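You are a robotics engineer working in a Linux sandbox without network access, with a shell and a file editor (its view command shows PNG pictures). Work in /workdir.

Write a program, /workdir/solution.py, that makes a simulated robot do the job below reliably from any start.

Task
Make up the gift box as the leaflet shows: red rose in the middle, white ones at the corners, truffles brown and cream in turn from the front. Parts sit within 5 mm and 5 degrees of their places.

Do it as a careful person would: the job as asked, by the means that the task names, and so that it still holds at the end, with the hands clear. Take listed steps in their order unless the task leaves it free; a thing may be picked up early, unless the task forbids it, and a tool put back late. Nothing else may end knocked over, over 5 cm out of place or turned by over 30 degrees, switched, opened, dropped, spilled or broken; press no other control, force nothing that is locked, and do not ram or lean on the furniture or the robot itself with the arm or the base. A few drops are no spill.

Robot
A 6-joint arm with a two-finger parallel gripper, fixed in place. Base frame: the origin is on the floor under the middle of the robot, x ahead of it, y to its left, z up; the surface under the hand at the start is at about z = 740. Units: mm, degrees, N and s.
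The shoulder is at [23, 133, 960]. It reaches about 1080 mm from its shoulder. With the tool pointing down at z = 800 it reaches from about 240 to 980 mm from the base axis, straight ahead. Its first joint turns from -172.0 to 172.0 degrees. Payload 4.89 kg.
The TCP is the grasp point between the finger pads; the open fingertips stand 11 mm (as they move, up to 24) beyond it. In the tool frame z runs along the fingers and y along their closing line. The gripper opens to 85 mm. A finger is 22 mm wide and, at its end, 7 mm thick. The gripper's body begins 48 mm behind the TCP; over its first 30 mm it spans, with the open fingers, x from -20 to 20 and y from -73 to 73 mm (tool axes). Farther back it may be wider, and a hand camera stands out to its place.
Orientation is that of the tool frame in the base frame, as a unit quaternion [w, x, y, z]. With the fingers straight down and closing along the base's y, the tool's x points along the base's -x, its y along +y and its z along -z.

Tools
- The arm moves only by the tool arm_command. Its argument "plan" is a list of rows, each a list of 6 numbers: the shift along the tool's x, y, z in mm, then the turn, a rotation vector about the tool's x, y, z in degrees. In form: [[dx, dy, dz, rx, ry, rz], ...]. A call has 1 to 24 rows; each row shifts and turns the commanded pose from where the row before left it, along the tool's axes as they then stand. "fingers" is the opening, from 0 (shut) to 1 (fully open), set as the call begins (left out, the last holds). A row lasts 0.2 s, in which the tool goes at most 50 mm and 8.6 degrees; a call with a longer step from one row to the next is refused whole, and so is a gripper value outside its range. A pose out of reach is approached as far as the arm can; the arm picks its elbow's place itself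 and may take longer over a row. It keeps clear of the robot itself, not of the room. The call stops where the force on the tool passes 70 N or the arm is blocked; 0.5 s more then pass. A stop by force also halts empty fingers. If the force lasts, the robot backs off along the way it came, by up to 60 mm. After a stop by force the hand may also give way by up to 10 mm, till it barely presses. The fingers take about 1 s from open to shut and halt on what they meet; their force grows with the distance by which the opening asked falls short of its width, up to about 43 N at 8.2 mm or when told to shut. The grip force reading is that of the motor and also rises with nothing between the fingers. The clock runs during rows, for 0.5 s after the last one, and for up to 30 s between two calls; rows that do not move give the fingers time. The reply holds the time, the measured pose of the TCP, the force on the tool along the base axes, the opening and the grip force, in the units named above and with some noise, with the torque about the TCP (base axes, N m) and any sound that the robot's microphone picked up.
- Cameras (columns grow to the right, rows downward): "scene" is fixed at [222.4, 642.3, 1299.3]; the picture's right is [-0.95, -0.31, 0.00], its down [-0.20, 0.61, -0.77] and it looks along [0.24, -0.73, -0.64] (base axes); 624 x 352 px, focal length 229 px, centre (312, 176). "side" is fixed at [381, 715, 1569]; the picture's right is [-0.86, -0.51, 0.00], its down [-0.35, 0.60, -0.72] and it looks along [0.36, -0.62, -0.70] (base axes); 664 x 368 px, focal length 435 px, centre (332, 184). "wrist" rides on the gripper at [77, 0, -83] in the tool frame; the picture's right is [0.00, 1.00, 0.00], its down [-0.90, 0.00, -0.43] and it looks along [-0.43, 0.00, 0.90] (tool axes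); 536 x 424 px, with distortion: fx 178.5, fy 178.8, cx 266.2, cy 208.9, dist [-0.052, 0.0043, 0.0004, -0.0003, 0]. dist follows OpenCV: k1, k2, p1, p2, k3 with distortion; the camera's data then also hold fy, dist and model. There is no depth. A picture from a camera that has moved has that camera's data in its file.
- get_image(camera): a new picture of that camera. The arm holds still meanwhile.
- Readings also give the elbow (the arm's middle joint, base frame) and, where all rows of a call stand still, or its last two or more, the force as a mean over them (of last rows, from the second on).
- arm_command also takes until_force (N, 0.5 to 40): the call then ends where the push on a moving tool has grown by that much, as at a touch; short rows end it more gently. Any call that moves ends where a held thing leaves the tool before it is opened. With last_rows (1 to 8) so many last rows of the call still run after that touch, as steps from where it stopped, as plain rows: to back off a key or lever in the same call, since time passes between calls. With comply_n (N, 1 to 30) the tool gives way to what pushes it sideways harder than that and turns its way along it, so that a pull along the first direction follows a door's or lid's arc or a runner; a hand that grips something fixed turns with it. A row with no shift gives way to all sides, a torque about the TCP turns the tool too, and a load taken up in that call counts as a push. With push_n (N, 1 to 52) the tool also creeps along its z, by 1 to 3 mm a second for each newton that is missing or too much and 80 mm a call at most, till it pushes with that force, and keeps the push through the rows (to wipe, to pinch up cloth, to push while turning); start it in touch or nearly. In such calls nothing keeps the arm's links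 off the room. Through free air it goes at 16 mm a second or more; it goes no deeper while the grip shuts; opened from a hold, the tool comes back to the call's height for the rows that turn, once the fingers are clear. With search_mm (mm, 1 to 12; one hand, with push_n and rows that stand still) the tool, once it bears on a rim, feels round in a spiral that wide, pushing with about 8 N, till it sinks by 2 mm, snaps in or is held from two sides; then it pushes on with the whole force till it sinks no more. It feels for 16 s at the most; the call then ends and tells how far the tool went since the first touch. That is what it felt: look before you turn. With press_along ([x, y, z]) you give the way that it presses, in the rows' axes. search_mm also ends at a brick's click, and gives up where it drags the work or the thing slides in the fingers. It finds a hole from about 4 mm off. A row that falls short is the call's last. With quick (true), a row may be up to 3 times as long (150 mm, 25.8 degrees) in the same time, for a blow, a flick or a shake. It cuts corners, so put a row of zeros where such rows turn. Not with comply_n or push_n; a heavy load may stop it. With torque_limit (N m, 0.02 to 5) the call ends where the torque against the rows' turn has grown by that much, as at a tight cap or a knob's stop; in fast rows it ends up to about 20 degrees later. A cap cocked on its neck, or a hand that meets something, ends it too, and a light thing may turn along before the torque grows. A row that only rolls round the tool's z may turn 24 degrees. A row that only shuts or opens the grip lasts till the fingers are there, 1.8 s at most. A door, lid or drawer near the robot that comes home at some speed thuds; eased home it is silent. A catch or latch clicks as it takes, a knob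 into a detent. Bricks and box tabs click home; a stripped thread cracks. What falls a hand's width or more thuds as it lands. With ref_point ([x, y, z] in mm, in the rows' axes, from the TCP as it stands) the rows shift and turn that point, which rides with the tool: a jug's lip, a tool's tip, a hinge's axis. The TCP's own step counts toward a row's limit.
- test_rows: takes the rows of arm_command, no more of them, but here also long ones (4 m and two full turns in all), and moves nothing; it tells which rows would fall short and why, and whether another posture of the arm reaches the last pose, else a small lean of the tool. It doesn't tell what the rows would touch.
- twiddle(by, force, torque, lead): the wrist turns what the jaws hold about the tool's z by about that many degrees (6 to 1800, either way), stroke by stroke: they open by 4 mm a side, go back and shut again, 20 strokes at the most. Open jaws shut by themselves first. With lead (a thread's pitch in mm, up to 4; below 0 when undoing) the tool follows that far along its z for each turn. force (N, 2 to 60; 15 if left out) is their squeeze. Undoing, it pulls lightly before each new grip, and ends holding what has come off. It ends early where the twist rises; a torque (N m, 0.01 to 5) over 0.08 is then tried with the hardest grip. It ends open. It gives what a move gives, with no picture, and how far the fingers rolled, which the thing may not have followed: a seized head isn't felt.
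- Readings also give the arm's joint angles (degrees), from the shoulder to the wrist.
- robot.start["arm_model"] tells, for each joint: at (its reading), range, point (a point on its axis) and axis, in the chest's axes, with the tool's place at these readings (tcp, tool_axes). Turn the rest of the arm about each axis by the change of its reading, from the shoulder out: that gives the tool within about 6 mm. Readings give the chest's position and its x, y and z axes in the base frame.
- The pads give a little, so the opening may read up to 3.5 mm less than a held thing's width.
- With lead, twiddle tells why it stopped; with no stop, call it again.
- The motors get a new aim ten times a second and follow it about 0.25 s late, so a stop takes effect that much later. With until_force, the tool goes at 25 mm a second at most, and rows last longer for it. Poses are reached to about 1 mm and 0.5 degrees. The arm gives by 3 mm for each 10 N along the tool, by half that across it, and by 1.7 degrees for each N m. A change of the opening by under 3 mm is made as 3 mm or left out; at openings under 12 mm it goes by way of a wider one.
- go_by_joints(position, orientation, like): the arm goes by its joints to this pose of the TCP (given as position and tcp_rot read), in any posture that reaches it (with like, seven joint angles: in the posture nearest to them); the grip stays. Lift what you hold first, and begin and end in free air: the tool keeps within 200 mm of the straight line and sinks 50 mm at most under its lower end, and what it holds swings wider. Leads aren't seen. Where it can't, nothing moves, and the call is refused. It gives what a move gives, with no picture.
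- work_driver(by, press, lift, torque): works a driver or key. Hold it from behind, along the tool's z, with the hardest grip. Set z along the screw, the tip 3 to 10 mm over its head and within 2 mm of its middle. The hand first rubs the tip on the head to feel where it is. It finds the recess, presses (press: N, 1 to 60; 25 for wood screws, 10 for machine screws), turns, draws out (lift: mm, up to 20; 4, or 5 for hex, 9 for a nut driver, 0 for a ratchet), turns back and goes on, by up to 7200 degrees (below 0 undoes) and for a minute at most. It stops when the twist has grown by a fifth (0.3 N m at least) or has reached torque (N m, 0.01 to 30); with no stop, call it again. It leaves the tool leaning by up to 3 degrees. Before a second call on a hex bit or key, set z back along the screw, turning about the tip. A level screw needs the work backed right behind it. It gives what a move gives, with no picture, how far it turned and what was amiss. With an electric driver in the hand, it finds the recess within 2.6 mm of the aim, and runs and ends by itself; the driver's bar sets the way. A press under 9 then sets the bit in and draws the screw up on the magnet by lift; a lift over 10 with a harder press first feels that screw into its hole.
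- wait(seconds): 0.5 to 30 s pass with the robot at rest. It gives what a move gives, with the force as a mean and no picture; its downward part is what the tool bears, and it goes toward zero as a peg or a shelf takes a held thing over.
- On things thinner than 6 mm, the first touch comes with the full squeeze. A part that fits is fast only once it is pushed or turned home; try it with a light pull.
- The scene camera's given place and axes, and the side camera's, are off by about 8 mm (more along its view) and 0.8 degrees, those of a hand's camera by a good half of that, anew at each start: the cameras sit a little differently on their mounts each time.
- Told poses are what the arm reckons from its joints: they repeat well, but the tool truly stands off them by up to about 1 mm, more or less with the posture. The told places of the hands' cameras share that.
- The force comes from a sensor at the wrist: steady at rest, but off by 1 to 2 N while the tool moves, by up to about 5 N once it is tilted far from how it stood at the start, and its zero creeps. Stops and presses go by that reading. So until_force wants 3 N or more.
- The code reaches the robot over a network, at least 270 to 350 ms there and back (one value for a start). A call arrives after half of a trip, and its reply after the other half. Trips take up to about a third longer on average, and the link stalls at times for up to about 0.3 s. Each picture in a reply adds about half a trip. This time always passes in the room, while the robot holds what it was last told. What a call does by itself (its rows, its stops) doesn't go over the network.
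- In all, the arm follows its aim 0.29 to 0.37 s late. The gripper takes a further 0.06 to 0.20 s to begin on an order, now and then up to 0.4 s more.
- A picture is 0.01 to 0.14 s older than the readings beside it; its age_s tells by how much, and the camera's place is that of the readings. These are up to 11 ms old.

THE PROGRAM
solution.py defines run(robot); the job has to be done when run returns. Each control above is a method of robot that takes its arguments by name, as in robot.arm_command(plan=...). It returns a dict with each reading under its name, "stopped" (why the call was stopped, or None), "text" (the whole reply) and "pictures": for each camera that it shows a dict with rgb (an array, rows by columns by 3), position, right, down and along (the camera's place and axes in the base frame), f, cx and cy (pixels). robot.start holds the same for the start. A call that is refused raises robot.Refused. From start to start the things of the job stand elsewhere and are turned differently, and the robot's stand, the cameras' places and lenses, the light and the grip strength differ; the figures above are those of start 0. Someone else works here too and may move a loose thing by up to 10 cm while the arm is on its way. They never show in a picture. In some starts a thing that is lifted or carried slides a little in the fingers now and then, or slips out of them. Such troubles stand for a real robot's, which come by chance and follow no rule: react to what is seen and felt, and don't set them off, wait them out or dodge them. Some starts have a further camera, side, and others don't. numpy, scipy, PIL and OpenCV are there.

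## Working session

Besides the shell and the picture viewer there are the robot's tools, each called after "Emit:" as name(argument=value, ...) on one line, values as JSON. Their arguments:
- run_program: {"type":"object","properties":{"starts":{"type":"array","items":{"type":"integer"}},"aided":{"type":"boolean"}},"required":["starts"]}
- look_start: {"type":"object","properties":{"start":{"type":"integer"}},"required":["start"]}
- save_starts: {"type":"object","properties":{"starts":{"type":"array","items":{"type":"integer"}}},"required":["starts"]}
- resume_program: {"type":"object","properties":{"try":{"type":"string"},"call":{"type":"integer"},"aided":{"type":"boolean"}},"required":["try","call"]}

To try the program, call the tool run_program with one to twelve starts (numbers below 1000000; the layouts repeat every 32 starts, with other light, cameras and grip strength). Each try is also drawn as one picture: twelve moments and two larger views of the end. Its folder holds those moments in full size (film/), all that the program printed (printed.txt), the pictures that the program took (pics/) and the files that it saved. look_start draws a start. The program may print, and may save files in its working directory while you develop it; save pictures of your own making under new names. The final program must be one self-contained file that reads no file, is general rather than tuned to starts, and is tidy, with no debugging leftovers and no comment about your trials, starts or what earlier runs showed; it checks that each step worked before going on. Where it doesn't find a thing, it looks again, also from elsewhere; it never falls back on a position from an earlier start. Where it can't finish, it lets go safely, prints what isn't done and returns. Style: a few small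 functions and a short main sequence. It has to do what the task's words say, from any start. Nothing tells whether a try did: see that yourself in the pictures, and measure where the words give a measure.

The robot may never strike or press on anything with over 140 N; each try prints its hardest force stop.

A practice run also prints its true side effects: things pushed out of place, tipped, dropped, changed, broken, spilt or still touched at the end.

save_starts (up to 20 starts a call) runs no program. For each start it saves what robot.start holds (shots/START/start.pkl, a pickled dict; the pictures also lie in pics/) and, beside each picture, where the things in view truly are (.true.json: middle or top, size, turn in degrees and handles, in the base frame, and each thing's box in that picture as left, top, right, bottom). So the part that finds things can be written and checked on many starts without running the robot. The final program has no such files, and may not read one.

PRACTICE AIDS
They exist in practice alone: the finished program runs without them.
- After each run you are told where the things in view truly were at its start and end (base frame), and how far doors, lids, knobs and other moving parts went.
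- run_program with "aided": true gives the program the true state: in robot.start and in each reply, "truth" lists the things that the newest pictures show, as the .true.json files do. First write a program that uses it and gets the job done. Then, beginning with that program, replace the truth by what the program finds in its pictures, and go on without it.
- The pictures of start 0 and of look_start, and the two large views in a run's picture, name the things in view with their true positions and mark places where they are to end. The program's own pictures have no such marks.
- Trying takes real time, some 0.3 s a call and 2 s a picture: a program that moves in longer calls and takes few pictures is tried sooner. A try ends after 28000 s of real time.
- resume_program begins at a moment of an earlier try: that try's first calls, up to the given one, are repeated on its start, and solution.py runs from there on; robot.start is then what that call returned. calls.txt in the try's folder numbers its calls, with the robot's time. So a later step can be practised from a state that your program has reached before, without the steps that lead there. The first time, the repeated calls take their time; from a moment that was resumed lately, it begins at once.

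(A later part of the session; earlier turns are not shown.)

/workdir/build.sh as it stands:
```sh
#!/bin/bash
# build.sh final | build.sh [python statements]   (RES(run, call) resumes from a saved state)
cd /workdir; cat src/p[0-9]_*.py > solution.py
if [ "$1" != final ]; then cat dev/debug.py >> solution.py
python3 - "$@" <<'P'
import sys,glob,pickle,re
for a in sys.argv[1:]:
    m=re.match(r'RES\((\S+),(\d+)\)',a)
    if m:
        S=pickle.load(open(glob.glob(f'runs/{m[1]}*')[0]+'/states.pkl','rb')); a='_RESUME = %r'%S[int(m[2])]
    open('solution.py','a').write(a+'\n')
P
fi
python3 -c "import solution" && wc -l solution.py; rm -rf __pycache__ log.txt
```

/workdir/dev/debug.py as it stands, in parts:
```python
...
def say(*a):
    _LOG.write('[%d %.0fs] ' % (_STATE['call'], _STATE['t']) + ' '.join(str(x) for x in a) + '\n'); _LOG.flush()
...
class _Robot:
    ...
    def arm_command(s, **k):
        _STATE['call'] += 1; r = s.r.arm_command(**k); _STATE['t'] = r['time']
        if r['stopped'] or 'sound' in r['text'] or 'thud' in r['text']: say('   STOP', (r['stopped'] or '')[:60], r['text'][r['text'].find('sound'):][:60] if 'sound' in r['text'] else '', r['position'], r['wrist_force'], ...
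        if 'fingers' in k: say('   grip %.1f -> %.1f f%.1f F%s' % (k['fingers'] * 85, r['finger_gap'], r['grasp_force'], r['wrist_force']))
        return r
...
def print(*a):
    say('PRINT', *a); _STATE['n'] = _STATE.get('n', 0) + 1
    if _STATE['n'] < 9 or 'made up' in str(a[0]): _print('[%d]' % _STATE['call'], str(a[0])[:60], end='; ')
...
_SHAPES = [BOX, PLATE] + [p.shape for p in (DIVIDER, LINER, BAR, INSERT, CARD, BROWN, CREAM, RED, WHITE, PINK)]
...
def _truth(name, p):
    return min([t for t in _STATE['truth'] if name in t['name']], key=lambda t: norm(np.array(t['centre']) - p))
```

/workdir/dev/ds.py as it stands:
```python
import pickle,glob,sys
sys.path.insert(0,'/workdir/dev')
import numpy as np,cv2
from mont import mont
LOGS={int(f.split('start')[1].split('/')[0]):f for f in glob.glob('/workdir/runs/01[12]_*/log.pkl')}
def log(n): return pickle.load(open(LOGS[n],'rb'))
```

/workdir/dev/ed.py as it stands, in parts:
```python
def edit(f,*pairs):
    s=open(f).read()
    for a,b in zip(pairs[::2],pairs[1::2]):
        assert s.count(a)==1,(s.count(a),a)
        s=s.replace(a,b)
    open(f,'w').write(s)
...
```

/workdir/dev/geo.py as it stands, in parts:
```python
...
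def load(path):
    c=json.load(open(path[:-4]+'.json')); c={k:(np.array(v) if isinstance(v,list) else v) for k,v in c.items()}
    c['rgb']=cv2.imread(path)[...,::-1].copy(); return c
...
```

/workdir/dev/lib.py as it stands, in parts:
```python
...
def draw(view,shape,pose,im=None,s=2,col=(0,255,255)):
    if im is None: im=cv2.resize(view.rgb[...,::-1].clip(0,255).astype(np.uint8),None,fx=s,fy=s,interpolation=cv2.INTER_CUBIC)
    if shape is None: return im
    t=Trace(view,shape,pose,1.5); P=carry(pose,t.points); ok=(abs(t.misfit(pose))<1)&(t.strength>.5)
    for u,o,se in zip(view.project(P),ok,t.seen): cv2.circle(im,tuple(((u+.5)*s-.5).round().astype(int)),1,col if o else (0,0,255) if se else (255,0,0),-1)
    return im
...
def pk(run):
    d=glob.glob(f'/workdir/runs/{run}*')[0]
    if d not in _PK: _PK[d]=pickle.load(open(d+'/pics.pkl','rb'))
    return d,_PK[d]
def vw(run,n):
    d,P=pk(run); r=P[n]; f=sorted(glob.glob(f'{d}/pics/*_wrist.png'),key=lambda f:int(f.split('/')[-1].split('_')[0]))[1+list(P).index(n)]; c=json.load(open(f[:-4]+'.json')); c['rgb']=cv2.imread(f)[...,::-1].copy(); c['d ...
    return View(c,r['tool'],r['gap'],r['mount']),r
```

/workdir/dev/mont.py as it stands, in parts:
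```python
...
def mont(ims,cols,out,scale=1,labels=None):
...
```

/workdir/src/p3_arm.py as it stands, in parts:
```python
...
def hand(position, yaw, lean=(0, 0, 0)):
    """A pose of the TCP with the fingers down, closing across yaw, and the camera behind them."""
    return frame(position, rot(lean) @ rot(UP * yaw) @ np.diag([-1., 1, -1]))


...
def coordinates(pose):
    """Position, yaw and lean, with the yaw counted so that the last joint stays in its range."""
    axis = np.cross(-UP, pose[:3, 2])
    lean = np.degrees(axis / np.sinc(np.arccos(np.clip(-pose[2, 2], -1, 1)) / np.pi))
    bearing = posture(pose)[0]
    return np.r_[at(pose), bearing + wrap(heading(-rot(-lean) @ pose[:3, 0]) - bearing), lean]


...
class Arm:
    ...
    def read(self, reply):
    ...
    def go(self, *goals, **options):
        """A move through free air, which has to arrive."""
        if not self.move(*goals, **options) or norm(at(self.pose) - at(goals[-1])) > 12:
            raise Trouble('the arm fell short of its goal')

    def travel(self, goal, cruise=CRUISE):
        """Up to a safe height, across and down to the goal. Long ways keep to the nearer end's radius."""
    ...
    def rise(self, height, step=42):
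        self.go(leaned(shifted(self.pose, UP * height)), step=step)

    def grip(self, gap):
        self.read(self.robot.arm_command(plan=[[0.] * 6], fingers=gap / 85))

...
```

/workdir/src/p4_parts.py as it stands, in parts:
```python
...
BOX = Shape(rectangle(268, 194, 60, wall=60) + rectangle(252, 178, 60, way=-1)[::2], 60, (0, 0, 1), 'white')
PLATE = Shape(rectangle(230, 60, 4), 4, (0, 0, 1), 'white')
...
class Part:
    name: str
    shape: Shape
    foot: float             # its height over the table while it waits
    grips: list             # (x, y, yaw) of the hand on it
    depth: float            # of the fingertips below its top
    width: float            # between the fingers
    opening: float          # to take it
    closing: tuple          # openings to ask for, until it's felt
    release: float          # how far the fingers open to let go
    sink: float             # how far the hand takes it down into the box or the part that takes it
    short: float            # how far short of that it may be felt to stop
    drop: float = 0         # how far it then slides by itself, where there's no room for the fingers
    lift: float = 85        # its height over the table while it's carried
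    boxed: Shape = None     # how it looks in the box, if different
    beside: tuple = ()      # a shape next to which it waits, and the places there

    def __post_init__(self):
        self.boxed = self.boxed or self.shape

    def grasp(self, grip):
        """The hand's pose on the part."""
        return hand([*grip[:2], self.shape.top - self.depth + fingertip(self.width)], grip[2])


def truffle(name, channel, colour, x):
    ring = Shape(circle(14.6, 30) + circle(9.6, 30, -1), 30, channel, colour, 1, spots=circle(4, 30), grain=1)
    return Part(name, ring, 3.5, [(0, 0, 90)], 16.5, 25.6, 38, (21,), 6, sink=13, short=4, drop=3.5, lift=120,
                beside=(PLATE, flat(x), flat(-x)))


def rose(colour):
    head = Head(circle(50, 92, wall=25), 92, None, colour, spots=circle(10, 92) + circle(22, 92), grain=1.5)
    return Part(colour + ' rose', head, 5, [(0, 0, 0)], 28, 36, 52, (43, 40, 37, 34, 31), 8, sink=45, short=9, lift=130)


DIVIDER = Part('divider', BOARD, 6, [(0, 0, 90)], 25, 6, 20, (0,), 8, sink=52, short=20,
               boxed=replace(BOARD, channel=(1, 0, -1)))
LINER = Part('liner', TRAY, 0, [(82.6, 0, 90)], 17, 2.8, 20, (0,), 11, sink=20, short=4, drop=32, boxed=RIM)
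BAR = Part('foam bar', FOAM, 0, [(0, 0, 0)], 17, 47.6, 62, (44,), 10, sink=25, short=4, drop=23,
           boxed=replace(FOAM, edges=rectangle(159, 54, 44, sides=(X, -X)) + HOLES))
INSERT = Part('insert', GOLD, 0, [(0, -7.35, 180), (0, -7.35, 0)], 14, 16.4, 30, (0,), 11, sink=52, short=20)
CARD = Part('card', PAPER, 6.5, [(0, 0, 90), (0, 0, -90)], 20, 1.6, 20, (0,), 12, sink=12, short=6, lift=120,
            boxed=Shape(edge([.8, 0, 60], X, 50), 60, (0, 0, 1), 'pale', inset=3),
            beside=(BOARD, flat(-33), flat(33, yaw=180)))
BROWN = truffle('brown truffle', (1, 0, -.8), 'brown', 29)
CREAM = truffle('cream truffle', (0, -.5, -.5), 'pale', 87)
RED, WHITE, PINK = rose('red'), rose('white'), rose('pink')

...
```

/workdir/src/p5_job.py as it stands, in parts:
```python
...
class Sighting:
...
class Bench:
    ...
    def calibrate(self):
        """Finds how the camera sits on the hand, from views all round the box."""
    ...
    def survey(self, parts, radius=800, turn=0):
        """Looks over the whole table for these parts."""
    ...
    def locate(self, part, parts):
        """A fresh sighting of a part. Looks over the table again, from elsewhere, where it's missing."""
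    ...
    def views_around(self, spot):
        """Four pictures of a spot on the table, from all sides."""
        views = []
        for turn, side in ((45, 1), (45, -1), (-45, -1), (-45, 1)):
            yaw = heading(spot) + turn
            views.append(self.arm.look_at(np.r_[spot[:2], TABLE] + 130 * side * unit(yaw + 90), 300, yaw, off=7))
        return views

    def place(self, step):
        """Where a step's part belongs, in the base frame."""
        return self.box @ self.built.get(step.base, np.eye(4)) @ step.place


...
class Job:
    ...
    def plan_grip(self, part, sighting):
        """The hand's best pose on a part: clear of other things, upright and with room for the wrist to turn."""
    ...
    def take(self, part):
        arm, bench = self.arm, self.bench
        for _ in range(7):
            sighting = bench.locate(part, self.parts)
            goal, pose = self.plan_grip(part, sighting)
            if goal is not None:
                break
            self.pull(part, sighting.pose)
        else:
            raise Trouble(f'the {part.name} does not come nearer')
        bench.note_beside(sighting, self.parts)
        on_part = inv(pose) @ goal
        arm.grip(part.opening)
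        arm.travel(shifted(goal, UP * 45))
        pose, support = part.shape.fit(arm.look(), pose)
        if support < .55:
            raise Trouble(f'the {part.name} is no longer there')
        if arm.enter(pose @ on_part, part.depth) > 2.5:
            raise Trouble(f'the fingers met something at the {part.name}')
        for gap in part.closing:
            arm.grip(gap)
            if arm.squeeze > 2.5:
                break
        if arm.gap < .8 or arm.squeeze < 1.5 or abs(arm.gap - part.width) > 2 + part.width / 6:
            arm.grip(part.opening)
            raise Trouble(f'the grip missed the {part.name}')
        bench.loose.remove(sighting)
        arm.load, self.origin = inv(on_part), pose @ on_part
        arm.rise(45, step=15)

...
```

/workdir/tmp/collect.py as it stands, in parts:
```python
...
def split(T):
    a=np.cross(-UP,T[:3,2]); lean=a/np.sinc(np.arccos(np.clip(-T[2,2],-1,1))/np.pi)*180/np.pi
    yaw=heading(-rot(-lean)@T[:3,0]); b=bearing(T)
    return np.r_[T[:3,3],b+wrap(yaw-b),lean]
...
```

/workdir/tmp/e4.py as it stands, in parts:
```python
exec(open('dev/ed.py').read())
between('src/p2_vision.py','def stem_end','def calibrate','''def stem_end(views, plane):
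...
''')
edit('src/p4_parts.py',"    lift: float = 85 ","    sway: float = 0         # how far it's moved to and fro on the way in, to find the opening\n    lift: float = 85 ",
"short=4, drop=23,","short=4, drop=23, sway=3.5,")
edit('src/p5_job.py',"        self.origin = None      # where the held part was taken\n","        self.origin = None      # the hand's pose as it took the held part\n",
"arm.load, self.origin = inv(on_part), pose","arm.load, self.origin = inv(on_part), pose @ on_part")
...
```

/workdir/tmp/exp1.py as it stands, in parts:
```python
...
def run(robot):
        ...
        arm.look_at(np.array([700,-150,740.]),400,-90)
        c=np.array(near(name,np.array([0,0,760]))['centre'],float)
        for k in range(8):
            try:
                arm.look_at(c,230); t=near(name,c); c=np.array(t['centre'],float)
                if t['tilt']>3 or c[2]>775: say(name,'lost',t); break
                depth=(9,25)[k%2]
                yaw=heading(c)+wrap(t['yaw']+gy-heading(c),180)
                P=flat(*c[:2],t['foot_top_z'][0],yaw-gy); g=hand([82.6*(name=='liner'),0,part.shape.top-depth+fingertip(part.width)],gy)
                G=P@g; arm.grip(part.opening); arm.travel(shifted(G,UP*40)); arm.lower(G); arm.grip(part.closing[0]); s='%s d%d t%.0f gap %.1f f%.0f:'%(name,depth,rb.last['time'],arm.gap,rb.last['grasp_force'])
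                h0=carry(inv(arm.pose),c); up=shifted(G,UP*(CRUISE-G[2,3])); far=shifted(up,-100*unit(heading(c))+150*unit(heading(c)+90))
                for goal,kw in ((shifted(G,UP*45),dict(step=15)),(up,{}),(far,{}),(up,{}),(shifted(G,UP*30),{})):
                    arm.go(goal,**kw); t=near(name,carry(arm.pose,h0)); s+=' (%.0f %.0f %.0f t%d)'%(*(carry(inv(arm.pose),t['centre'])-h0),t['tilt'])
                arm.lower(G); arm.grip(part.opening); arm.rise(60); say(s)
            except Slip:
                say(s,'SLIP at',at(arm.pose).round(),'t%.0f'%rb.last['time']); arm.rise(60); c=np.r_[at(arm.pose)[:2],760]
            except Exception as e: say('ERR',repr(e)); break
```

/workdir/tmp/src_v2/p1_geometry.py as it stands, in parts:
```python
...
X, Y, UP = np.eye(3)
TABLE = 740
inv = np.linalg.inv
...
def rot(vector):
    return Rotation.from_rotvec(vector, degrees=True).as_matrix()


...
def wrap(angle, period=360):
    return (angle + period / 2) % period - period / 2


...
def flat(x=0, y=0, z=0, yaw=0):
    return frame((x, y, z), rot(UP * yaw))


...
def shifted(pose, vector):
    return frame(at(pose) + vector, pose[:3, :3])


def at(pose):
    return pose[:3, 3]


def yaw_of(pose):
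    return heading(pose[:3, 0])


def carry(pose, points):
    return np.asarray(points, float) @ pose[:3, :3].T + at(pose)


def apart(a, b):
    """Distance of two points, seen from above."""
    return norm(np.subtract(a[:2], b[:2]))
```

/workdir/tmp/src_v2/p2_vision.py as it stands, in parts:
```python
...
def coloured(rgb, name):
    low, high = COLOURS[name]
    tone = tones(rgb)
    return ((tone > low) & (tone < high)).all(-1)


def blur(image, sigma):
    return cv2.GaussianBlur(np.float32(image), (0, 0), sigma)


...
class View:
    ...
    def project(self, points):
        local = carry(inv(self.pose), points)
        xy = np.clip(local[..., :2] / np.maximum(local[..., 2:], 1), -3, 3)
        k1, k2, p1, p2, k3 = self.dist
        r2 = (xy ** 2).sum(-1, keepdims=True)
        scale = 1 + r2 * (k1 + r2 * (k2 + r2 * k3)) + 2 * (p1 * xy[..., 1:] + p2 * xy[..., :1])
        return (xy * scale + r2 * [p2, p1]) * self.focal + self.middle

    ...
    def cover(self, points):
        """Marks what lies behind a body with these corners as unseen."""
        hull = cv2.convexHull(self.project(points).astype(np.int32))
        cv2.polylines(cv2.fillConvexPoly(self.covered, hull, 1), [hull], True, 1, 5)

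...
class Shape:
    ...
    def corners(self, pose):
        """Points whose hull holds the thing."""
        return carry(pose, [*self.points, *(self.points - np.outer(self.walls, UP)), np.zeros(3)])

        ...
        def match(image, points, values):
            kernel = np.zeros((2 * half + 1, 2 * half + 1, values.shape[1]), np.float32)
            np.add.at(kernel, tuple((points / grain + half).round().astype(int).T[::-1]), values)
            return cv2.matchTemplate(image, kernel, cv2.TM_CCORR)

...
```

```bash
cd /workdir && sed -n '10,12p;49,52p;73,74p;97,100p;121,127p' tmp/p.txt; grep STOP runs/024_start43/log.txt | cut -c1-12,75-170; grep -n "rose[0-9]" -r runs/024_start43/printed.txt shots/0/pics/*true.json | head -3 | cut -c1-200
```

```text
0 whi 41>40.6/0.1(1.7) 38>38.1/0.0(1.8) 33>35.5/7.0(1.5) 35.5/6.8 35.5/6.9
0 whi 39>39.7/0.1(1.4) 36>36.5/0.8(1.9) 33>33.9/1.6(1.8) 33.9/1.1 33.9/1.5
0 whi 35>35.5/0.1(1.6) 35.5/0.1 35.5/0.1
2 whi 40>40.0/0.1(1.4) 37>37.1/0.4(1.9) 34>35.5/3.1(1.8) 35.5/3.5 35.5/3.8
2 whi 33>35.2/5.6(1.6) 35.2/5.1 35.2/5.5
2 whi 38>38.4/0.1(1.5) 35>35.5/0.0(2.0) 35.5/0.0 35.5/0.1
2 whi 41>41.6/0.1(1.4) 38>38.4/0.1(1.9) 33>34.6/1.7(1.9) 33.6/1.5 33.6/1.4
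3 red 40>40.3/0.0(1.4) 37>37.8/0.1(1.9) 34>35.8/0.2(2.1) 33.3/0.2 33.3/0.6
3 red 33>33.3/0.3(1.6) 33.3/0.3 33.3/0.8
4 pin 40>40.3/0.0(1.4) 37>37.1/0.1(1.9) 34>34.9/1.1(1.9) 34.9/0.3 34.9/0.7
4 pin 33>33.9/2.6(1.6) 33.9/2.9 33.9/3.3
4 pin 38>38.4/0.1(1.6) 35>35.2/0.1(1.9) 35.2/0.0 35.2/0.1
4 pin 41>41.3/0.1(1.6) 38>38.4/0.0(1.2) 33>33.3/0.0(2.2) 33.3/0.0 33.3/0.0
5 whi 40>40.3/0.1(1.4) 37>37.1/0.1(2.0) 34>35.5/3.0(1.8) 35.5/3.0 35.5/3.0
5 whi 33>35.2/4.9(1.6) 35.2/5.4 35.2/4.5
5 whi 38>38.4/0.1(1.4) 35>34.9/0.0(1.9) 35.2/0.1 35.2/0.0
5 whi 41>41.3/0.1(1.5) 38>38.1/0.1(1.8) 33>33.9/1.7(1.5) 33.9/2.4 33.9/2.5
5 whi 39>39.7/0.1(1.4) 36>36.8/0.1(1.9) 33>33.9/2.6(2.0) 33.9/3.1 33.9/2.5
5 whi 35>35.2/0.0(1.4) 35.2/0.1 35.2/0.1
5 whi 40>40.3/0.1(1.4) 37>37.1/0.1(1.9) 34>34.9/1.0(1.8) 34.9/0.8 34.9/0.4
[145 860s]  mande  [702.5, 250.4, 831.9] [0.1, 1.7, 0.9] [-0.24, 0.0, 0.02] 32.6
[280 1062s] mmande  [778.1, 271.9, 831.5] [-0.2, 1.1, 0.9] [-0.15, -0.05, 0.02] 35.5
[286 1071s] mmande  [778.1, 271.9, 831.9] [-0.4, 1.3, 1.2] [-0.15, -0.02, 0.02] 34.6
[292 1080s] mmande  [778.2, 272.0, 832.1] [-0.2, 0.9, 0.6] [-0.12, -0.03, 0.01] 34.6
[402 1245s] mmande  [874.3, 222.8, 831.7] [0.2, 0.1, 1.5] [0.0, -0.01, 0.03] 35.8
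[548 1467s] mmande  [677.0, 322.4, 832.0] [0.4, 1.5, 1.0] [-0.23, 0.03, 0.0] 33.3
[673 1656s] mmande  [757.6, 349.6, 832.0] [0.0, 1.2, 0.9] [-0.15, -0.02, 0.0] 34.9
[699 1695s] mmande  [757.4, 349.6, 832.4] [0.7, 1.5, 0.8] [-0.2, 0.08, 0.01] 33.3
```

```bash
cd /workdir && cat > tmp/exp.py <<'E'
def _exp(robot):
    job = Job(robot); arm, bench = job.arm, job.bench
    for part, ask, moving in ((WHITE, 31, 0), (WHITE, 34, 1), (WHITE, 32, 0), (WHITE, 35, 1), (RED, 31, 0), (PINK, 31, 0), (PINK, 33, 1), (PINK, 32, 0), (PINK, 31, 1)):
        s = bench.locate(part, job.parts); goal, pose = job.plan_grip(part, s); bench.loose.remove(s)
        arm.grip(52); arm.travel(shifted(goal, UP * 45)); arm.go(goal, step=8); out = []
        for rep in range(20):
            arm.grip(46)
            if moving: arm.read(robot.arm_command(plan=[[0, 0, .3 * (-1) ** i, 0, 0, 0] for i in range(10)], fingers=ask / 85))
            else: arm.grip(ask)
            out.append('%.1f/%.1f' % (arm.gap, arm.squeeze))
        say('PAT', part.name[:3], ask, moving, at(pose).round(), *out)
        arm.grip(52); arm.rise(80)
_run = _exp
E
./build.sh "RES(020_start43,293)" "$(cat tmp/exp.py)"
```

```text
1113 solution.py
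```

Emit:
resume_program(try="020_start43", call=293)

```text
start 43: the program ran to its end; ended at 1482 s after 423 calls; force stops 0; side effects: gift rose5 broken; gift rose7 broken; picture: runs/025_start43/film.png
truly, at the start (base frame, mm): wooden gift box middle [761.0, -65.0, 770.0], turned -90.0 degrees; plywood divider middle [623.0, -160.0, 771.0], turned 0.0 degrees; plastic liner middle [653.0, -369.0, 758.0], turned 9.0 degrees; foam bar middle [845.0, -270.0, 762.0], turned -1.0 degrees; foam bar middle [848.0, -367.0, 762.0], turned -2.0 degrees; foam bar middle [895.0, -516.0, 762.0], turned 66.0 degrees; short rose middle [753.0, 348.0, 795.0], turned -73.0 degrees; short rose middle [825.0, 372.0, 795.0], turned -33.0 degrees; short rose middle [724.0, 183.0, 795.0], turned 7.0 degrees; short rose middle [795.0, 205.0, 795.0], turned 47.0 degrees; short rose middle [871.0, 225.0, 795.0], turned 87.0 degrees; short rose middle [677.0, 326.0, 795.0], turned 127.0 degrees; short rose middle [845.0, 298.0, 795.0], turned 167.0 degrees; short rose middle [702.0, 253.0, 795.0], turned -153.0 degrees; short rose middle [774.0, 275.0, 795.0], turned -113.0 degrees; truffle insert middle [636.0, -560.0, 765.0], turned 106.0 degrees
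truly, at the end (base frame, mm): wooden gift box middle [761.0, -66.0, 770.0], turned -90.0 degrees; plywood divider middle [761.0, -123.0, 773.0], turned 90.0 degrees; plastic liner middle [761.0, -27.0, 766.0], turned 89.0 degrees; foam bar middle [707.0, -27.0, 774.0], turned -90.0 degrees; foam bar middle [818.0, -28.0, 774.0], turned -91.0 degrees; foam bar middle [763.0, -27.0, 774.0], turned 89.0 degrees; short rose middle [753.0, 348.0, 795.0], turned -73.0 degrees; short rose middle [822.0, 374.0, 795.0], turned -33.0 degrees; short rose middle [725.0, 184.0, 795.0], turned 5.0 degrees; short rose middle [793.0, 203.0, 795.0], turned 49.0 degrees; short rose middle [871.0, 224.0, 795.0], turned 81.0 degrees; short rose middle [678.0, 324.0, 795.0], turned 129.0 degrees; short rose middle [844.0, 296.0, 795.0], turned 165.0 degrees; short rose middle [703.0, 252.0, 795.0], turned -151.0 degrees; short rose middle [774.0, 274.0, 795.0], turned -113.0 degrees; truffle insert middle [761.0, -162.0, 773.0], turned -91.0 degrees
```

```bash
cd /workdir && grep PAT runs/025_start43/log.txt | sed -E 's/^\[[0-9]+ [0-9]+s\] PAT //'; grep -c STOP runs/025_start43/log.txt; grep -h "grip \(21\|44\|0\)\.0" runs/020_start43/log.txt | cut -d' ' -f3- | cut -c1-32 | tr -s ' ' | tr '\n' ';'; grep -h "grip" runs/021_start43/log.txt | grep -v plan | cut -d' ' -f3- | cut -c1-28 | tr -s ' ' | tr '\n' ';' | cut -c1-900
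```

```text
whi 31 0 [726. 184. 745.] 34.9/11.1 34.9/11.1 34.9/11.7 34.9/12.0 34.9/11.4 34.9/11.5 34.9/11.3 34.9/10.1 34.9/11.2 34.9/11.9 34.9/11.8 34.9/10.9 35.2/11.1 34.9/11.1 34.9/10.1 35.2/10.8 34.9/12.0 35.2/10.7 34.9/11.4 34.9/11.3
whi 34 1 [778. 272. 745.] 35.5/4.6 35.5/4.1 35.5/4.3 35.5/3.5 35.5/3.6 35.5/3.7 35.5/3.5 35.5/4.1 35.5/3.2 35.5/3.7 35.5/4.1 35.5/3.5 35.5/4.4 35.5/4.4 35.5/3.9 35.5/3.8 35.5/4.0 35.5/3.8 35.5/3.7 35.5/3.3
whi 32 0 [758. 346. 745.] 34.9/7.2 34.9/7.4 34.9/7.9 34.9/7.7 34.9/7.7 34.9/8.0 34.9/8.0 34.9/7.6 34.9/6.9 34.9/7.6 34.9/7.1 34.9/7.3 34.9/7.4 34.9/7.4 34.9/7.2 34.9/7.4 34.9/7.0 34.9/7.3 34.9/8.0 34.9/8.1
whi 35 1 [845. 291. 745.] 35.5/1.8 35.5/1.0 35.8/0.7 35.2/0.1 35.2/0.1 35.2/0.1 35.2/0.0 35.2/0.2 35.2/0.0 35.2/0.1 35.2/0.1 35.2/0.0 35.2/0.0 35.2/0.0 35.2/0.0 35.2/0.1 35.2/0.1 35.2/0.1 35.2/0.0 35.2/0.1
red 31 0 [875. 222. 745.] 34.6/8.5 34.6/7.6 34.6/8.5 34.6/6.7 34.6/7.4 34.6/7.8 34.6/7.1 34.6/6.9 34.6/7.3 34.6/7.3 34.6/7.9 34.6/7.7 34.6/7.8 34.6/6.9 34.6/7.8 34.6/7.9 34.6/7.6 34.6/7.6 34.6/7.3 34.6/7.9
pin 31 0 [705. 249. 745.] 33.3/4.9 33.6/3.9 33.3/5.7 33.3/4.7 33.6/4.7 33.3/5.7 33.3/4.6 33.6/4.5 33.3/5.7 33.3/5.2 33.6/4.2 30.7/0.1 31.7/0.9 31.7/1.1 31.7/1.0 32.0/1.2 31.7/1.8 31.7/1.6 31.7/0.7 32.0/0.5
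pin 33 1 [678. 322. 745.] 33.9/3.3 34.9/0.0 33.3/0.1 33.3/0.1 33.3/0.1 33.3/0.1 33.3/0.1 33.3/0.0 33.3/0.1 33.3/0.1 33.3/0.0 33.3/0.1 33.3/0.0 33.3/0.0 33.3/0.2 33.3/0.0 33.3/0.1 33.3/0.1 33.3/0.0 33.3/0.1
pin 32 0 [794. 204. 745.] 33.9/4.3 33.6/4.2 33.6/3.8 33.6/4.0 33.6/3.7 33.6/3.7 33.6/3.9 33.6/3.8 33.6/4.0 33.6/3.5 33.6/3.7 33.6/4.3 33.6/4.0 33.6/3.7 33.6/4.0 33.6/3.9 33.6/4.0 33.6/3.7 33.6/3.5 33.6/3.7
pin 31 1 [826. 373. 745.] 33.9/7.8 33.9/7.7 33.6/7.5 33.6/7.5 33.9/7.2 33.6/7.8 33.6/7.5 33.6/8.2 33.6/7.8 33.6/7.6 33.6/7.5 33.6/7.5 33.6/7.2 33.6/7.5 33.6/7.7 33.6/7.5 33.9/5.3 33.6/6.5 33.6/6.6 33.6/7.0
2
 grip 0.0 -> 6.1 f37.2 F[1.0, ; grip 0.0 -> 2.9 f34.0 F[0.6, ; grip 44.0 -> 48.0 f14.9 F[0.1; grip 44.0 -> 48.0 f14.5 F[0.2; grip 0.0 -> 0.0 f31.4 F[-0.5,; grip 44.0 -> 48.0 f13.9 F[0.6; grip 0.0 -> 16.3 f38.7 F[0.5,; grip 21.0 -> 25.9 f15.2 F[0.1; grip 21.0 -> 25.9 f15.6 F[0.1; grip 21.0 -> 25.9 f16.4 F[-0.; grip 21.0 -> 25.9 f15.5 F[0.1; grip 0.0 -> 1.6 f31.6 F[0.0, ; grip 52.0 -> 51.8 f0.1 F[; grip 43.0 -> 42.9 f0.1 F[; grip 40.0 -> 40.0 f0.1 F[; grip 37.0 -> 36.8 f0.1 F[; grip 34.0 -> 35.5 f3.6 F[; grip 31.0 -> 34.6 f9.4 F[; grip 31.0 -> 34.6 f8.8 F[; grip 28.0 -> 32.0 f13.8 F; grip 28.0 -> 32.0 f13.9 F; grip 25.0 -> 30.4 f16.5 F; grip 25.0 -> 30.4 f16.8 F; grip 52.4 -> 52.5 f0.0 F[; grip 52.0 -> 51.8 f0.0 F[; grip 43.0 -> 43.2 f0.0 F[; grip 40.0 -> 40.0 f0.1 F[; grip 37.0 -> 37.1 f0.2 F[; grip 34.0 -> 35.8 f4.5 F[; grip 31.0 -> 34.9 f10.1 F; grip 31.0 -> 34.9 f10.3 F; grip 28.0 -> 32.6 f14.0 F; grip 28.0 -> 32.6 f14.4 F; grip 25.0 -> 30.4 f17.8 F; grip 25.0 -> 30.4 f16.7 F; grip 20.0 -> 26.2 f22.6 F; grip 20.0 -> 25.9 f22.2 F; grip 12.0 -> 20.5 f33.0 F; grip 12.0 -> 19.8 f23.4 F; grip 0.0 -> 17.3 f33.6 F[; grip 0.0 -> 17.3 f33.6 F[; grip 39.3 -> 39.7 f0.0 F[;
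```

```bash
cd /workdir && cat > tmp/t.py <<'E'
exec(open('dev/lib.py').read())
import os,re
E={}
for d in sorted(glob.glob('runs/01[6-9]*')+glob.glob('runs/02[03]*')):
    if not os.path.exists(d+'/pics.pkl'): continue
    P=pickle.load(open(d+'/pics.pkl','rb'))
    L=open(d+'/log.txt').read().splitlines()
    for i,l in enumerate(L):
        m=re.match(r'\[(\d+) .*plan_grip (\w+) rose \w+\(([-\d.]+) ([-\d.]+) [\d.]+ y([-\d.]+)',l)
        if not m: continue
        n=max(k for k in P if k<=int(m[1])); T=P[n]['truth']
        if not T: continue
        p=np.array([float(m[3]),float(m[4])]); t=min([t for t in T if 'rose' in t['name']],key=lambda t:apart(t['centre'],p))
        if apart(t['centre'],p)>12 or t.get('tilt',0)>8: continue
        e=wrap(t['yaw']-float(m[5]),180); o=rot(-UP*t['yaw'])[:2,:2]@(p-t['centre'][:2])
        E.setdefault(m[2],[]).append((e,*o))
for k,v in E.items():
    v=np.array(v); print(k,len(v),'mean',v.mean(0),'sd',v.std(0),np.sort(v[:,0]).round().astype(int))
E
python3 tmp/t.py
```

```text
red 16 mean [11.57  0.58 -1.5 ] sd [4.43 1.67 1.25] [ 4  4  5  6  9 12 12 12 13 14 14 14 15 16 17 17]
white 37 mean [15.59  1.22  2.65] sd [2.36 1.31 1.46] [12 12 12 12 13 13 13 14 14 14 14 14 14 14 14 14 15 15 15 15 16 16 16 17 17 17 18 18 18 18 18 18 18 19 19 20 21]
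pink 31 mean [3.48 1.11 0.68] sd [0.86 1.76 1.63] [2 2 2 2 2 3 3 3 3 3 3 3 3 3 3 4 4 4 4 4 4 4 4 4 4 4 4 5 5 5 5]
```

```bash
cd /workdir && cat > tmp/exp.py <<'E'
def _exp(robot):
    job = Job(robot); arm, bench = job.arm, job.bench
    for k, part in enumerate((WHITE, RED, PINK, WHITE, WHITE, WHITE, PINK, PINK, PINK)):
        s = bench.locate(part, job.parts); t = _truth('rose', at(s.pose))
        s.pose = flat(*at(s.pose), yaw_of(s.pose) + wrap(t['yaw'] - yaw_of(s.pose), 180))
        goal, pose = job.plan_grip(part, s); bench.loose.remove(s)
        arm.grip(52); arm.travel(shifted(goal, UP * 45)); arm.go(goal, step=8); out = []
        if k < 3:
            for d in (0, -5, -10, 5, 10, -15, 15, 0):
                arm.go(goal @ flat(yaw=-d)); arm.grip(30); out.append('%d:%.1f/%.1f' % (d, arm.gap, arm.squeeze)); arm.grip(46)
            say('SCAN', part.name[:3], *out); out = []
        for rep in range(30):
            arm.grip(46); arm.grip(29); out.append((arm.gap, arm.squeeze))
        out = np.array(out); say('PAT', part.name[:3], out[:3].mean(0), out[-3:].mean(0), out.min(0), out.max(0))
        arm.grip(52); arm.rise(80)
_run = _exp
E
./build.sh "RES(020_start43,293)" "$(cat tmp/exp.py)"
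```

```text
1116 solution.py
```

Emit:
resume_program(try="020_start43", call=293, aided=true)

```text
start 43: the program ran to its end; ended at 1815 s after 675 calls; force stops 0; side effects: none; picture: runs/026_start43/film.png
truly, at the start (base frame, mm): wooden gift box middle [761.0, -65.0, 770.0], turned -90.0 degrees; plywood divider middle [623.0, -160.0, 771.0], turned 0.0 degrees; plastic liner middle [653.0, -369.0, 758.0], turned 9.0 degrees; foam bar middle [845.0, -270.0, 762.0], turned -1.0 degrees; foam bar middle [848.0, -367.0, 762.0], turned -2.0 degrees; foam bar middle [895.0, -516.0, 762.0], turned 66.0 degrees; short rose middle [753.0, 348.0, 795.0], turned -73.0 degrees; short rose middle [825.0, 372.0, 795.0], turned -33.0 degrees; short rose middle [724.0, 183.0, 795.0], turned 7.0 degrees; short rose middle [795.0, 205.0, 795.0], turned 47.0 degrees; short rose middle [871.0, 225.0, 795.0], turned 87.0 degrees; short rose middle [677.0, 326.0, 795.0], turned 127.0 degrees; short rose middle [845.0, 298.0, 795.0], turned 167.0 degrees; short rose middle [702.0, 253.0, 795.0], turned -153.0 degrees; short rose middle [774.0, 275.0, 795.0], turned -113.0 degrees; truffle insert middle [636.0, -560.0, 765.0], turned 106.0 degrees
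truly, at the end (base frame, mm): wooden gift box middle [761.0, -66.0, 770.0], turned -90.0 degrees; plywood divider middle [761.0, -123.0, 773.0], turned 90.0 degrees; plastic liner middle [761.0, -27.0, 766.0], turned 89.0 degrees; foam bar middle [707.0, -27.0, 774.0], turned -90.0 degrees; foam bar middle [818.0, -28.0, 774.0], turned -91.0 degrees; foam bar middle [763.0, -27.0, 774.0], turned 89.0 degrees; short rose middle [754.0, 349.0, 795.0], turned -73.0 degrees; short rose middle [822.0, 374.0, 795.0], turned -37.0 degrees; short rose middle [724.0, 184.0, 795.0], turned -6.0 degrees; short rose middle [793.0, 204.0, 795.0], turned 51.0 degrees; short rose middle [872.0, 224.0, 795.0], turned 84.0 degrees; short rose middle [678.0, 324.0, 795.0], turned 130.0 degrees; short rose middle [845.0, 296.0, 795.0], turned 167.0 degrees; short rose middle [704.0, 253.0, 795.0], turned -152.0 degrees; short rose middle [776.0, 275.0, 795.0], turned -100.0 degrees; truffle insert middle [761.0, -162.0, 773.0], turned -91.0 degrees
```

```bash
cd /workdir && grep -E "PAT|SCAN" runs/026_start43/log.txt | sed -E 's/^\[[0-9]+ [0-9]+s\] //'; grep -c STOP runs/026_start43/log.txt
```

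```text
SCAN whi 0:33.9/11.5 -5:33.6/10.1 -10:33.9/11.1 5:34.6/12.5 10:34.9/13.2 -15:33.6/9.8 15:35.2/14.6 0:32.6/8.3
PAT whi [32.6 10.6] [32.6 11.4] [32.3  9.5] [32.6 11.7]
SCAN red 0:33.9/11.8 -5:33.9/11.4 -10:33.6/10.9 5:33.9/10.3 10:34.6/12.9 -15:33.6/9.9 15:34.6/14.0 0:33.3/7.4
PAT red [32.6 10.7] [32.6 10.5] [32.6 10. ] [32.6 11.6]
SCAN pin 0:33.6/11.3 -5:33.3/6.4 -10:32.3/4.7 5:34.6/13.1 10:35.2/14.3 -15:32.0/6.0 15:35.2/14.6 0:33.3/8.7
PAT pin [32.6 11. ] [32.6 11.6] [32.6  9.8] [32.6 12. ]
PAT whi [33.6 14.3] [33.5 12.7] [33.3 11.1] [33.6 14.4]
PAT whi [33.5 12.6] [33.3 11.5] [33.3 10.3] [33.6 14.1]
PAT whi [33.4 12.9] [33.3 11.3] [33.3 10.7] [33.6 13.1]
PAT pin [33.5 12.5] [32.6 10.8] [32.6 10.2] [33.6 13.7]
PAT pin [33.6 12.1] [32.6 10.4] [32.6 10. ] [33.6 13.1]
PAT pin [33.6 12.7] [32.6 10.6] [32.6 10.2] [33.6 13.7]
0
```

```bash
cd /workdir && cat > tmp/e.py <<'E'
exec(open('dev/ed.py').read())
edit('src/p4_parts.py',"def rose(colour):","def rose(colour, yaw):",
 "[(0, 0, 0)], 28, 36, 52, (43, 40, 37, 34, 31), 8,","[(0, 0, yaw)], 28, 34, 52, 29.5, 8,",
 "rose('red'), rose('white'), rose('pink')","rose('red', 4), rose('white', 8), rose('pink', 0)",
 "    closing: tuple          # openings to ask for, until it's felt","    closing: float          # the opening to ask for, which sets the squeeze",
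 "38, (21,), 6","38, 21, 6","6, 20, (0,), 8","6, 20, 0, 8","2.8, 20, (0,), 11","2.8, 20, 0, 11","62, (44,), 10","62, 44, 10","30, (0,), 11","30, 0, 11","20, (0,), 12","20, 0, 12")
edit('src/p5_job.py',"""        for gap in part.closing:
            arm.grip(gap)
            if arm.squeeze > 2.5:
                break
""","        arm.grip(part.closing)\n")
E
python3 tmp/e.py; cat > tmp/t.py <<'E'
exec(open('dev/lib.py').read())
ims=[];lab=[]
for s in (44,48,49,50,51,52,54,55):
    run='023_start%d'%s; d,P=pk(run)
    for D in pickle.load(open(d+'/drops.pkl','rb')):
        if D['name']=='foam bar': continue
        n=[k for k in P if k>D['call']][0]; v,r=vw(run,n); u=v.project(np.r_[D['spot'][:2],790]).astype(int)
        im=np.pad(v.rgb[...,::-1].clip(0,255).astype(np.uint8),((130,130),(130,130),(0,0)))[u[1]+30:u[1]+230,u[0]+30:u[0]+230]
        t=min([t for t in r['truth'] if D['name'].split()[-1] in t['name']],key=lambda t:apart(t['centre'],D['spot'])-(t['tilt']>8)*100)
        ims.append(im); lab.append('%d:%d t%d'%(s,n,t['tilt']))
mont(ims,8,'tmp/a.png',1,lab)
E
python3 tmp/t.py
```

```text
(no output)
```

View /workdir/tmp/a.png

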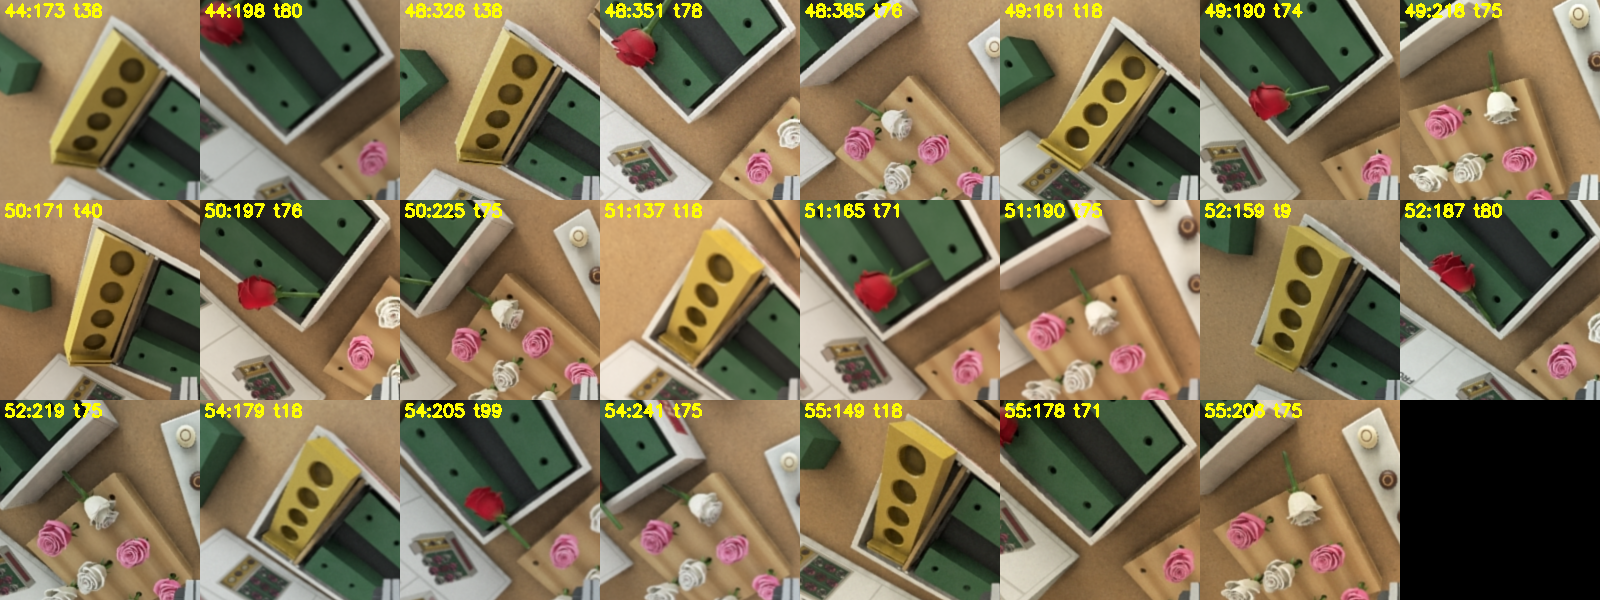

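```bash
cd /workdir && cat > tmp/hunt.py <<'E'
CUBE = np.array([[x, y, z] for x in (-.5, .5) for y in (-.5, .5) for z in (0, 1)])
HAND = [[12, y, 26] for y in (-16, 16)] + [[22, y, -45] for y in (-75, 75)]

def size_of(shape): return np.r_[np.ptp(shape.points[:, :2], axis=0), shape.top]

def evolve(score, poses, rng):
    """Improves poses by small random changes; gives the best."""
    for scale in np.geomspace(12, .5, 24):
        best = poses[np.argsort(-score(poses))[:30]]
        poses = np.repeat(best, 12, axis=0)
        change = rng.normal(0, scale, (len(poses), 6)) * (rng.random((len(poses), 6)) < .6)
        change[::12] = 0
        poses[:, :3, :3] = poses[:, :3, :3] @ rot(change[:, 3:])
        poses[:, :3, 3] += change[:, :3]
    return best[0]

def hunt(views, shape, spot, mask=None):
    size = size_of(shape); corners = (CUBE - [0, 0, .5]) * size
    maps = []
    for v in views:
        v.cover(carry(v.tool, HAND))
        m = np.where(coloured(v.rgb, shape.colour) if mask is None else mask(v), 1, -.5) * (v.covered == 0)
        maps.append(blur(m, 1)[::2, ::2].copy())
    def score(poses):
        P = corners @ poses[:, :3, :3].transpose(0, 2, 1)
        poses[:, 2, 3] = np.maximum(poses[:, 2, 3], TABLE - P[..., 2].min(1))
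        P += poses[:, None, :3, 3]
        total = np.zeros(len(poses))
        for v, m in zip(views, maps):
            for i, uv in enumerate((v.project(P) * 4).round().astype(np.int32)):
                inside = cv2.fillConvexPoly(np.zeros(m.shape, np.uint8), cv2.convexHull(uv), 1, shift=3)
                total[i] += cv2.mean(m, inside)[0] * cv2.countNonZero(inside)
        return total
    rng = np.random.default_rng(0); n = 4000
    poses = np.tile(np.eye(4), (n, 1, 1))
    long = np.eye(3)[size.argmax()]
    poses[:, :3, :3] = rot(rng.uniform(0, 180, (n, 1)) * UP) @ rot(rng.normal(0, 12, (n, 3))) @ rot(rng.uniform(-90, 90, (n, 1)) * rng.integers(0, 2, (n, 1)) * long)
    poses[:, :3, 3] = np.c_[spot[:2] + rng.normal(0, 45, (n, 2)), TABLE + rng.uniform(0, 90, n)]
    best = evolve(score, poses, rng)
    return best @ flat(z=-size[2] / 2), score(best[None])[0], maps
def wire(view, pose, size, im, s=1):
    uv = ((view.project(carry(pose, CUBE * size)) + .5) * s - .5)
    for i in range(8):
        for b in (1, 2, 4):
            if not i & b: cv2.line(im, tuple((uv[i] * 8).astype(int)), tuple((uv[i | b] * 8).astype(int)), (0, 0, 255) if i & 1 else (255, 255, 0), 1, cv2.LINE_AA, 3)
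    return im
E
cat > tmp/t.py <<'E'
exec(open('dev/lib.py').read()); exec(open('tmp/hunt.py').read())
SH=[BOX, PLATE] + [p.shape for p in (DIVIDER, LINER, BAR, INSERT, CARD, BROWN, CREAM, RED, WHITE, PINK)]
PARTS={p.name:p for p in (DIVIDER, LINER, BAR, INSERT, CARD, BROWN, CREAM, RED, WHITE, PINK)}
ims=[];lab=[]
for s in (44,48,49,50,51,52,54,55):
    run='023_start%d'%s; d,P=pk(run)
    for D in pickle.load(open(d+'/drops.pkl','rb')):
        if 'rose' in D['name']: continue
        part=PARTS[D['name']]; V=[vw(run,n) for n in [k for k in P if k>D['call']][:4]]; r=V[0][1]; V=[v for v,_ in V]
        for v in V:
            for i,p,q in D['loose']:
                if SH[i] is part.shape and q>.7: v.cover(part.shape.corners(p))
            for nme,p in r['built']:
                if nme==part.name: v.cover(part.shape.corners(r['box']@p))
        t0=time.time(); pose,sc,maps=hunt(V,part.shape,D['spot']); size=size_of(part.shape); c=carry(pose,UP*(25 if part is INSERT else size[2]/2))
        t=min([t for t in r['truth'] if D['name'].split()[-1] in t['name']],key=lambda t:apart(t['centre'],c))
        print(s,part.name,'err',c-t['centre'],'yaw %.1f'%wrap(yaw_of(pose)-t['yaw'],180),'tilt %.0f/%d'%(np.degrees(np.arccos(pose[2,2])),t['tilt']),'score %.0f %.1fs'%(sc,time.time()-t0))
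        v=V[0]; u=v.project(c).astype(int); im=np.pad(wire(v,pose,size,draw(v,None,None,s=1)),((130,130),(130,130),(0,0)))[u[1]+30:u[1]+230,u[0]+30:u[0]+230]
        ims.append(im); lab.append(str(s))
mont(ims,8,'tmp/a.png',1,lab)
E
python3 tmp/t.py
```

```text
44 foam bar err [0.54 0.59 0.4 ] yaw -0.3 tilt 0/0 score 4324 1.1s
44 insert err [ 3.25 11.64 -0.16] yaw -10.0 tilt 61/38 score 3112 1.1s
48 foam bar err [1.43 0.26 0.76] yaw 0.6 tilt 1/0 score 3870 1.1s
48 insert err [ 6.81 12.31 -5.93] yaw -8.5 tilt 84/38 score 2731 1.1s
49 foam bar err [ 2.6  -2.27  0.1 ] yaw -0.9 tilt 0/0 score 4067 1.1s
49 insert err [ 1.54 -0.89  2.12] yaw -2.2 tilt 19/18 score 4708 1.1s
50 foam bar err [-0.76 -1.55  5.25] yaw -0.3 tilt 90/0 score 3515 1.1s
50 insert err [ 2.23  5.75 -0.92] yaw -5.0 tilt 46/40 score 3125 1.2s
51 insert err [2.18 3.08 2.78] yaw 0.8 tilt 14/18 score 6861 1.2s
52 foam bar err [-1.46 -2.62  2.33] yaw 0.1 tilt 5/0 score 4196 1.2s
52 insert err [ 0.8  -0.47  3.23] yaw 0.4 tilt 6/9 score 5967 1.2s
54 foam bar err [ 4.35 -0.4   0.72] yaw 1.2 tilt 1/0 score 3755 1.2s
54 insert err [3.72 1.54 0.59] yaw 1.6 tilt 17/18 score 5257 1.2s
55 foam bar err [ 2.09 -0.38  0.97] yaw -0.4 tilt 1/0 score 4083 1.2s
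55 insert err [2.25 0.88 3.57] yaw 1.5 tilt 16/18 score 6163 1.2s
```

```bash
cd /workdir && cat > tmp/t2.py <<'E'
exec(open('dev/lib.py').read()); exec(open('tmp/hunt.py').read())
ims=[];lab=[]
for s,name,part in ((48,'insert',INSERT),(50,'foam bar',BAR)):
    run='023_start%d'%s; d,P=pk(run)
    D=[D for D in pickle.load(open(d+'/drops.pkl','rb')) if D['name']==name][0]
    V=[vw(run,n)[0] for n in [k for k in P if k>D['call']][:4]]
    pose,sc,maps=hunt(V,part.shape,D['spot'])
    for v in V:
        u=v.project(at(pose)).astype(int); cr=lambda im:np.pad(im,((130,130),(130,130),(0,0)))[u[1]+30:u[1]+230,u[0]+30:u[0]+230]
        ims.append(cr(wire(v,pose,size_of(part.shape),draw(v,None,None,s=1)))); ims.append(cr(np.uint8(np.dstack([coloured(v.rgb,part.shape.colour)*255]*3)))); lab+=['','']
mont(ims,8,'tmp/a.png',1,lab)
E
python3 tmp/t2.py
```

```text
(no output)
```

View /workdir/tmp/a.png

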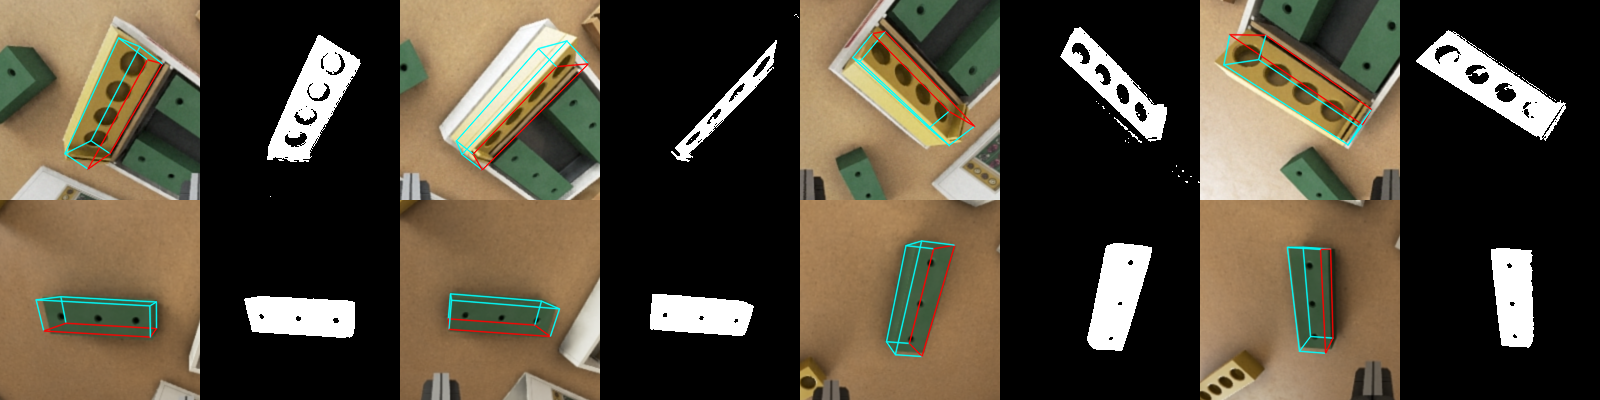

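```bash
cd /workdir && cat > tmp/exp.py <<'E'
def _drop(job, step, rng, lo, hi):
    arm, bench, part = job.arm, job.bench, step.part
    job.take(part); say('TAKEN', part.name)
    a = arm.pose; place = bench.place(step)
    goal = shifted(place, UP * (TABLE + part.lift - place[2, 3])) @ inv(arm.load)
    ca, cb = coordinates(a), coordinates(goal); ca[2] = cb[2]
    f = max(rng.uniform(lo, hi), 0)
    q = ca + f * (cb - ca); load = arm.load
    arm.go(hand(ca[:3], ca[3], ca[4:])); arm.go(hand(q[:3], q[3], q[4:]))
    spot = at(arm.pose @ load); arm.load = None; arm.grip(min(arm.gap + 12, 85)); arm.rise(60); arm.grip(0)
    c = _STATE['call']; bench.views_around(spot)
    _DROPS.append(dict(name=part.name, spot=spot, call=c, f=f, loose=[(_SHAPES.index(x.shape), x.pose, x.support) for x in bench.loose])); pickle.dump(_DROPS, open('drops.pkl', 'wb'))
    t = _truth(part.name.split()[-1], spot)
    if t['tilt'] < 3 and t['foot_top_z'][0] < 742 and part is not DIVIDER:
        bench.loose.append(Sighting(part.shape, flat(*t['centre'][:2], TABLE, t['yaw']), 1)); return True
_DROPS = []
def _exp(robot):
    job = Job(robot); arm, bench = job.arm, job.bench
    rng = np.random.default_rng(int(robot.start['pictures']['wrist']['rgb'].sum()))
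    bench.calibrate(); bench.survey(job.parts); S = job.todo
    for i, lo, hi in ((0, -.3, .95), (2, .4, .9), (1, .05, .8), (5, .45, .85)):
        try:
            for _ in range(2):
                if not _drop(job, S[i], rng, lo, hi): break
        except Trouble as t: print(t); arm.load = None
_run = _exp
E
./build.sh "$(cat tmp/exp.py)"
```

```text
1122 solution.py
```

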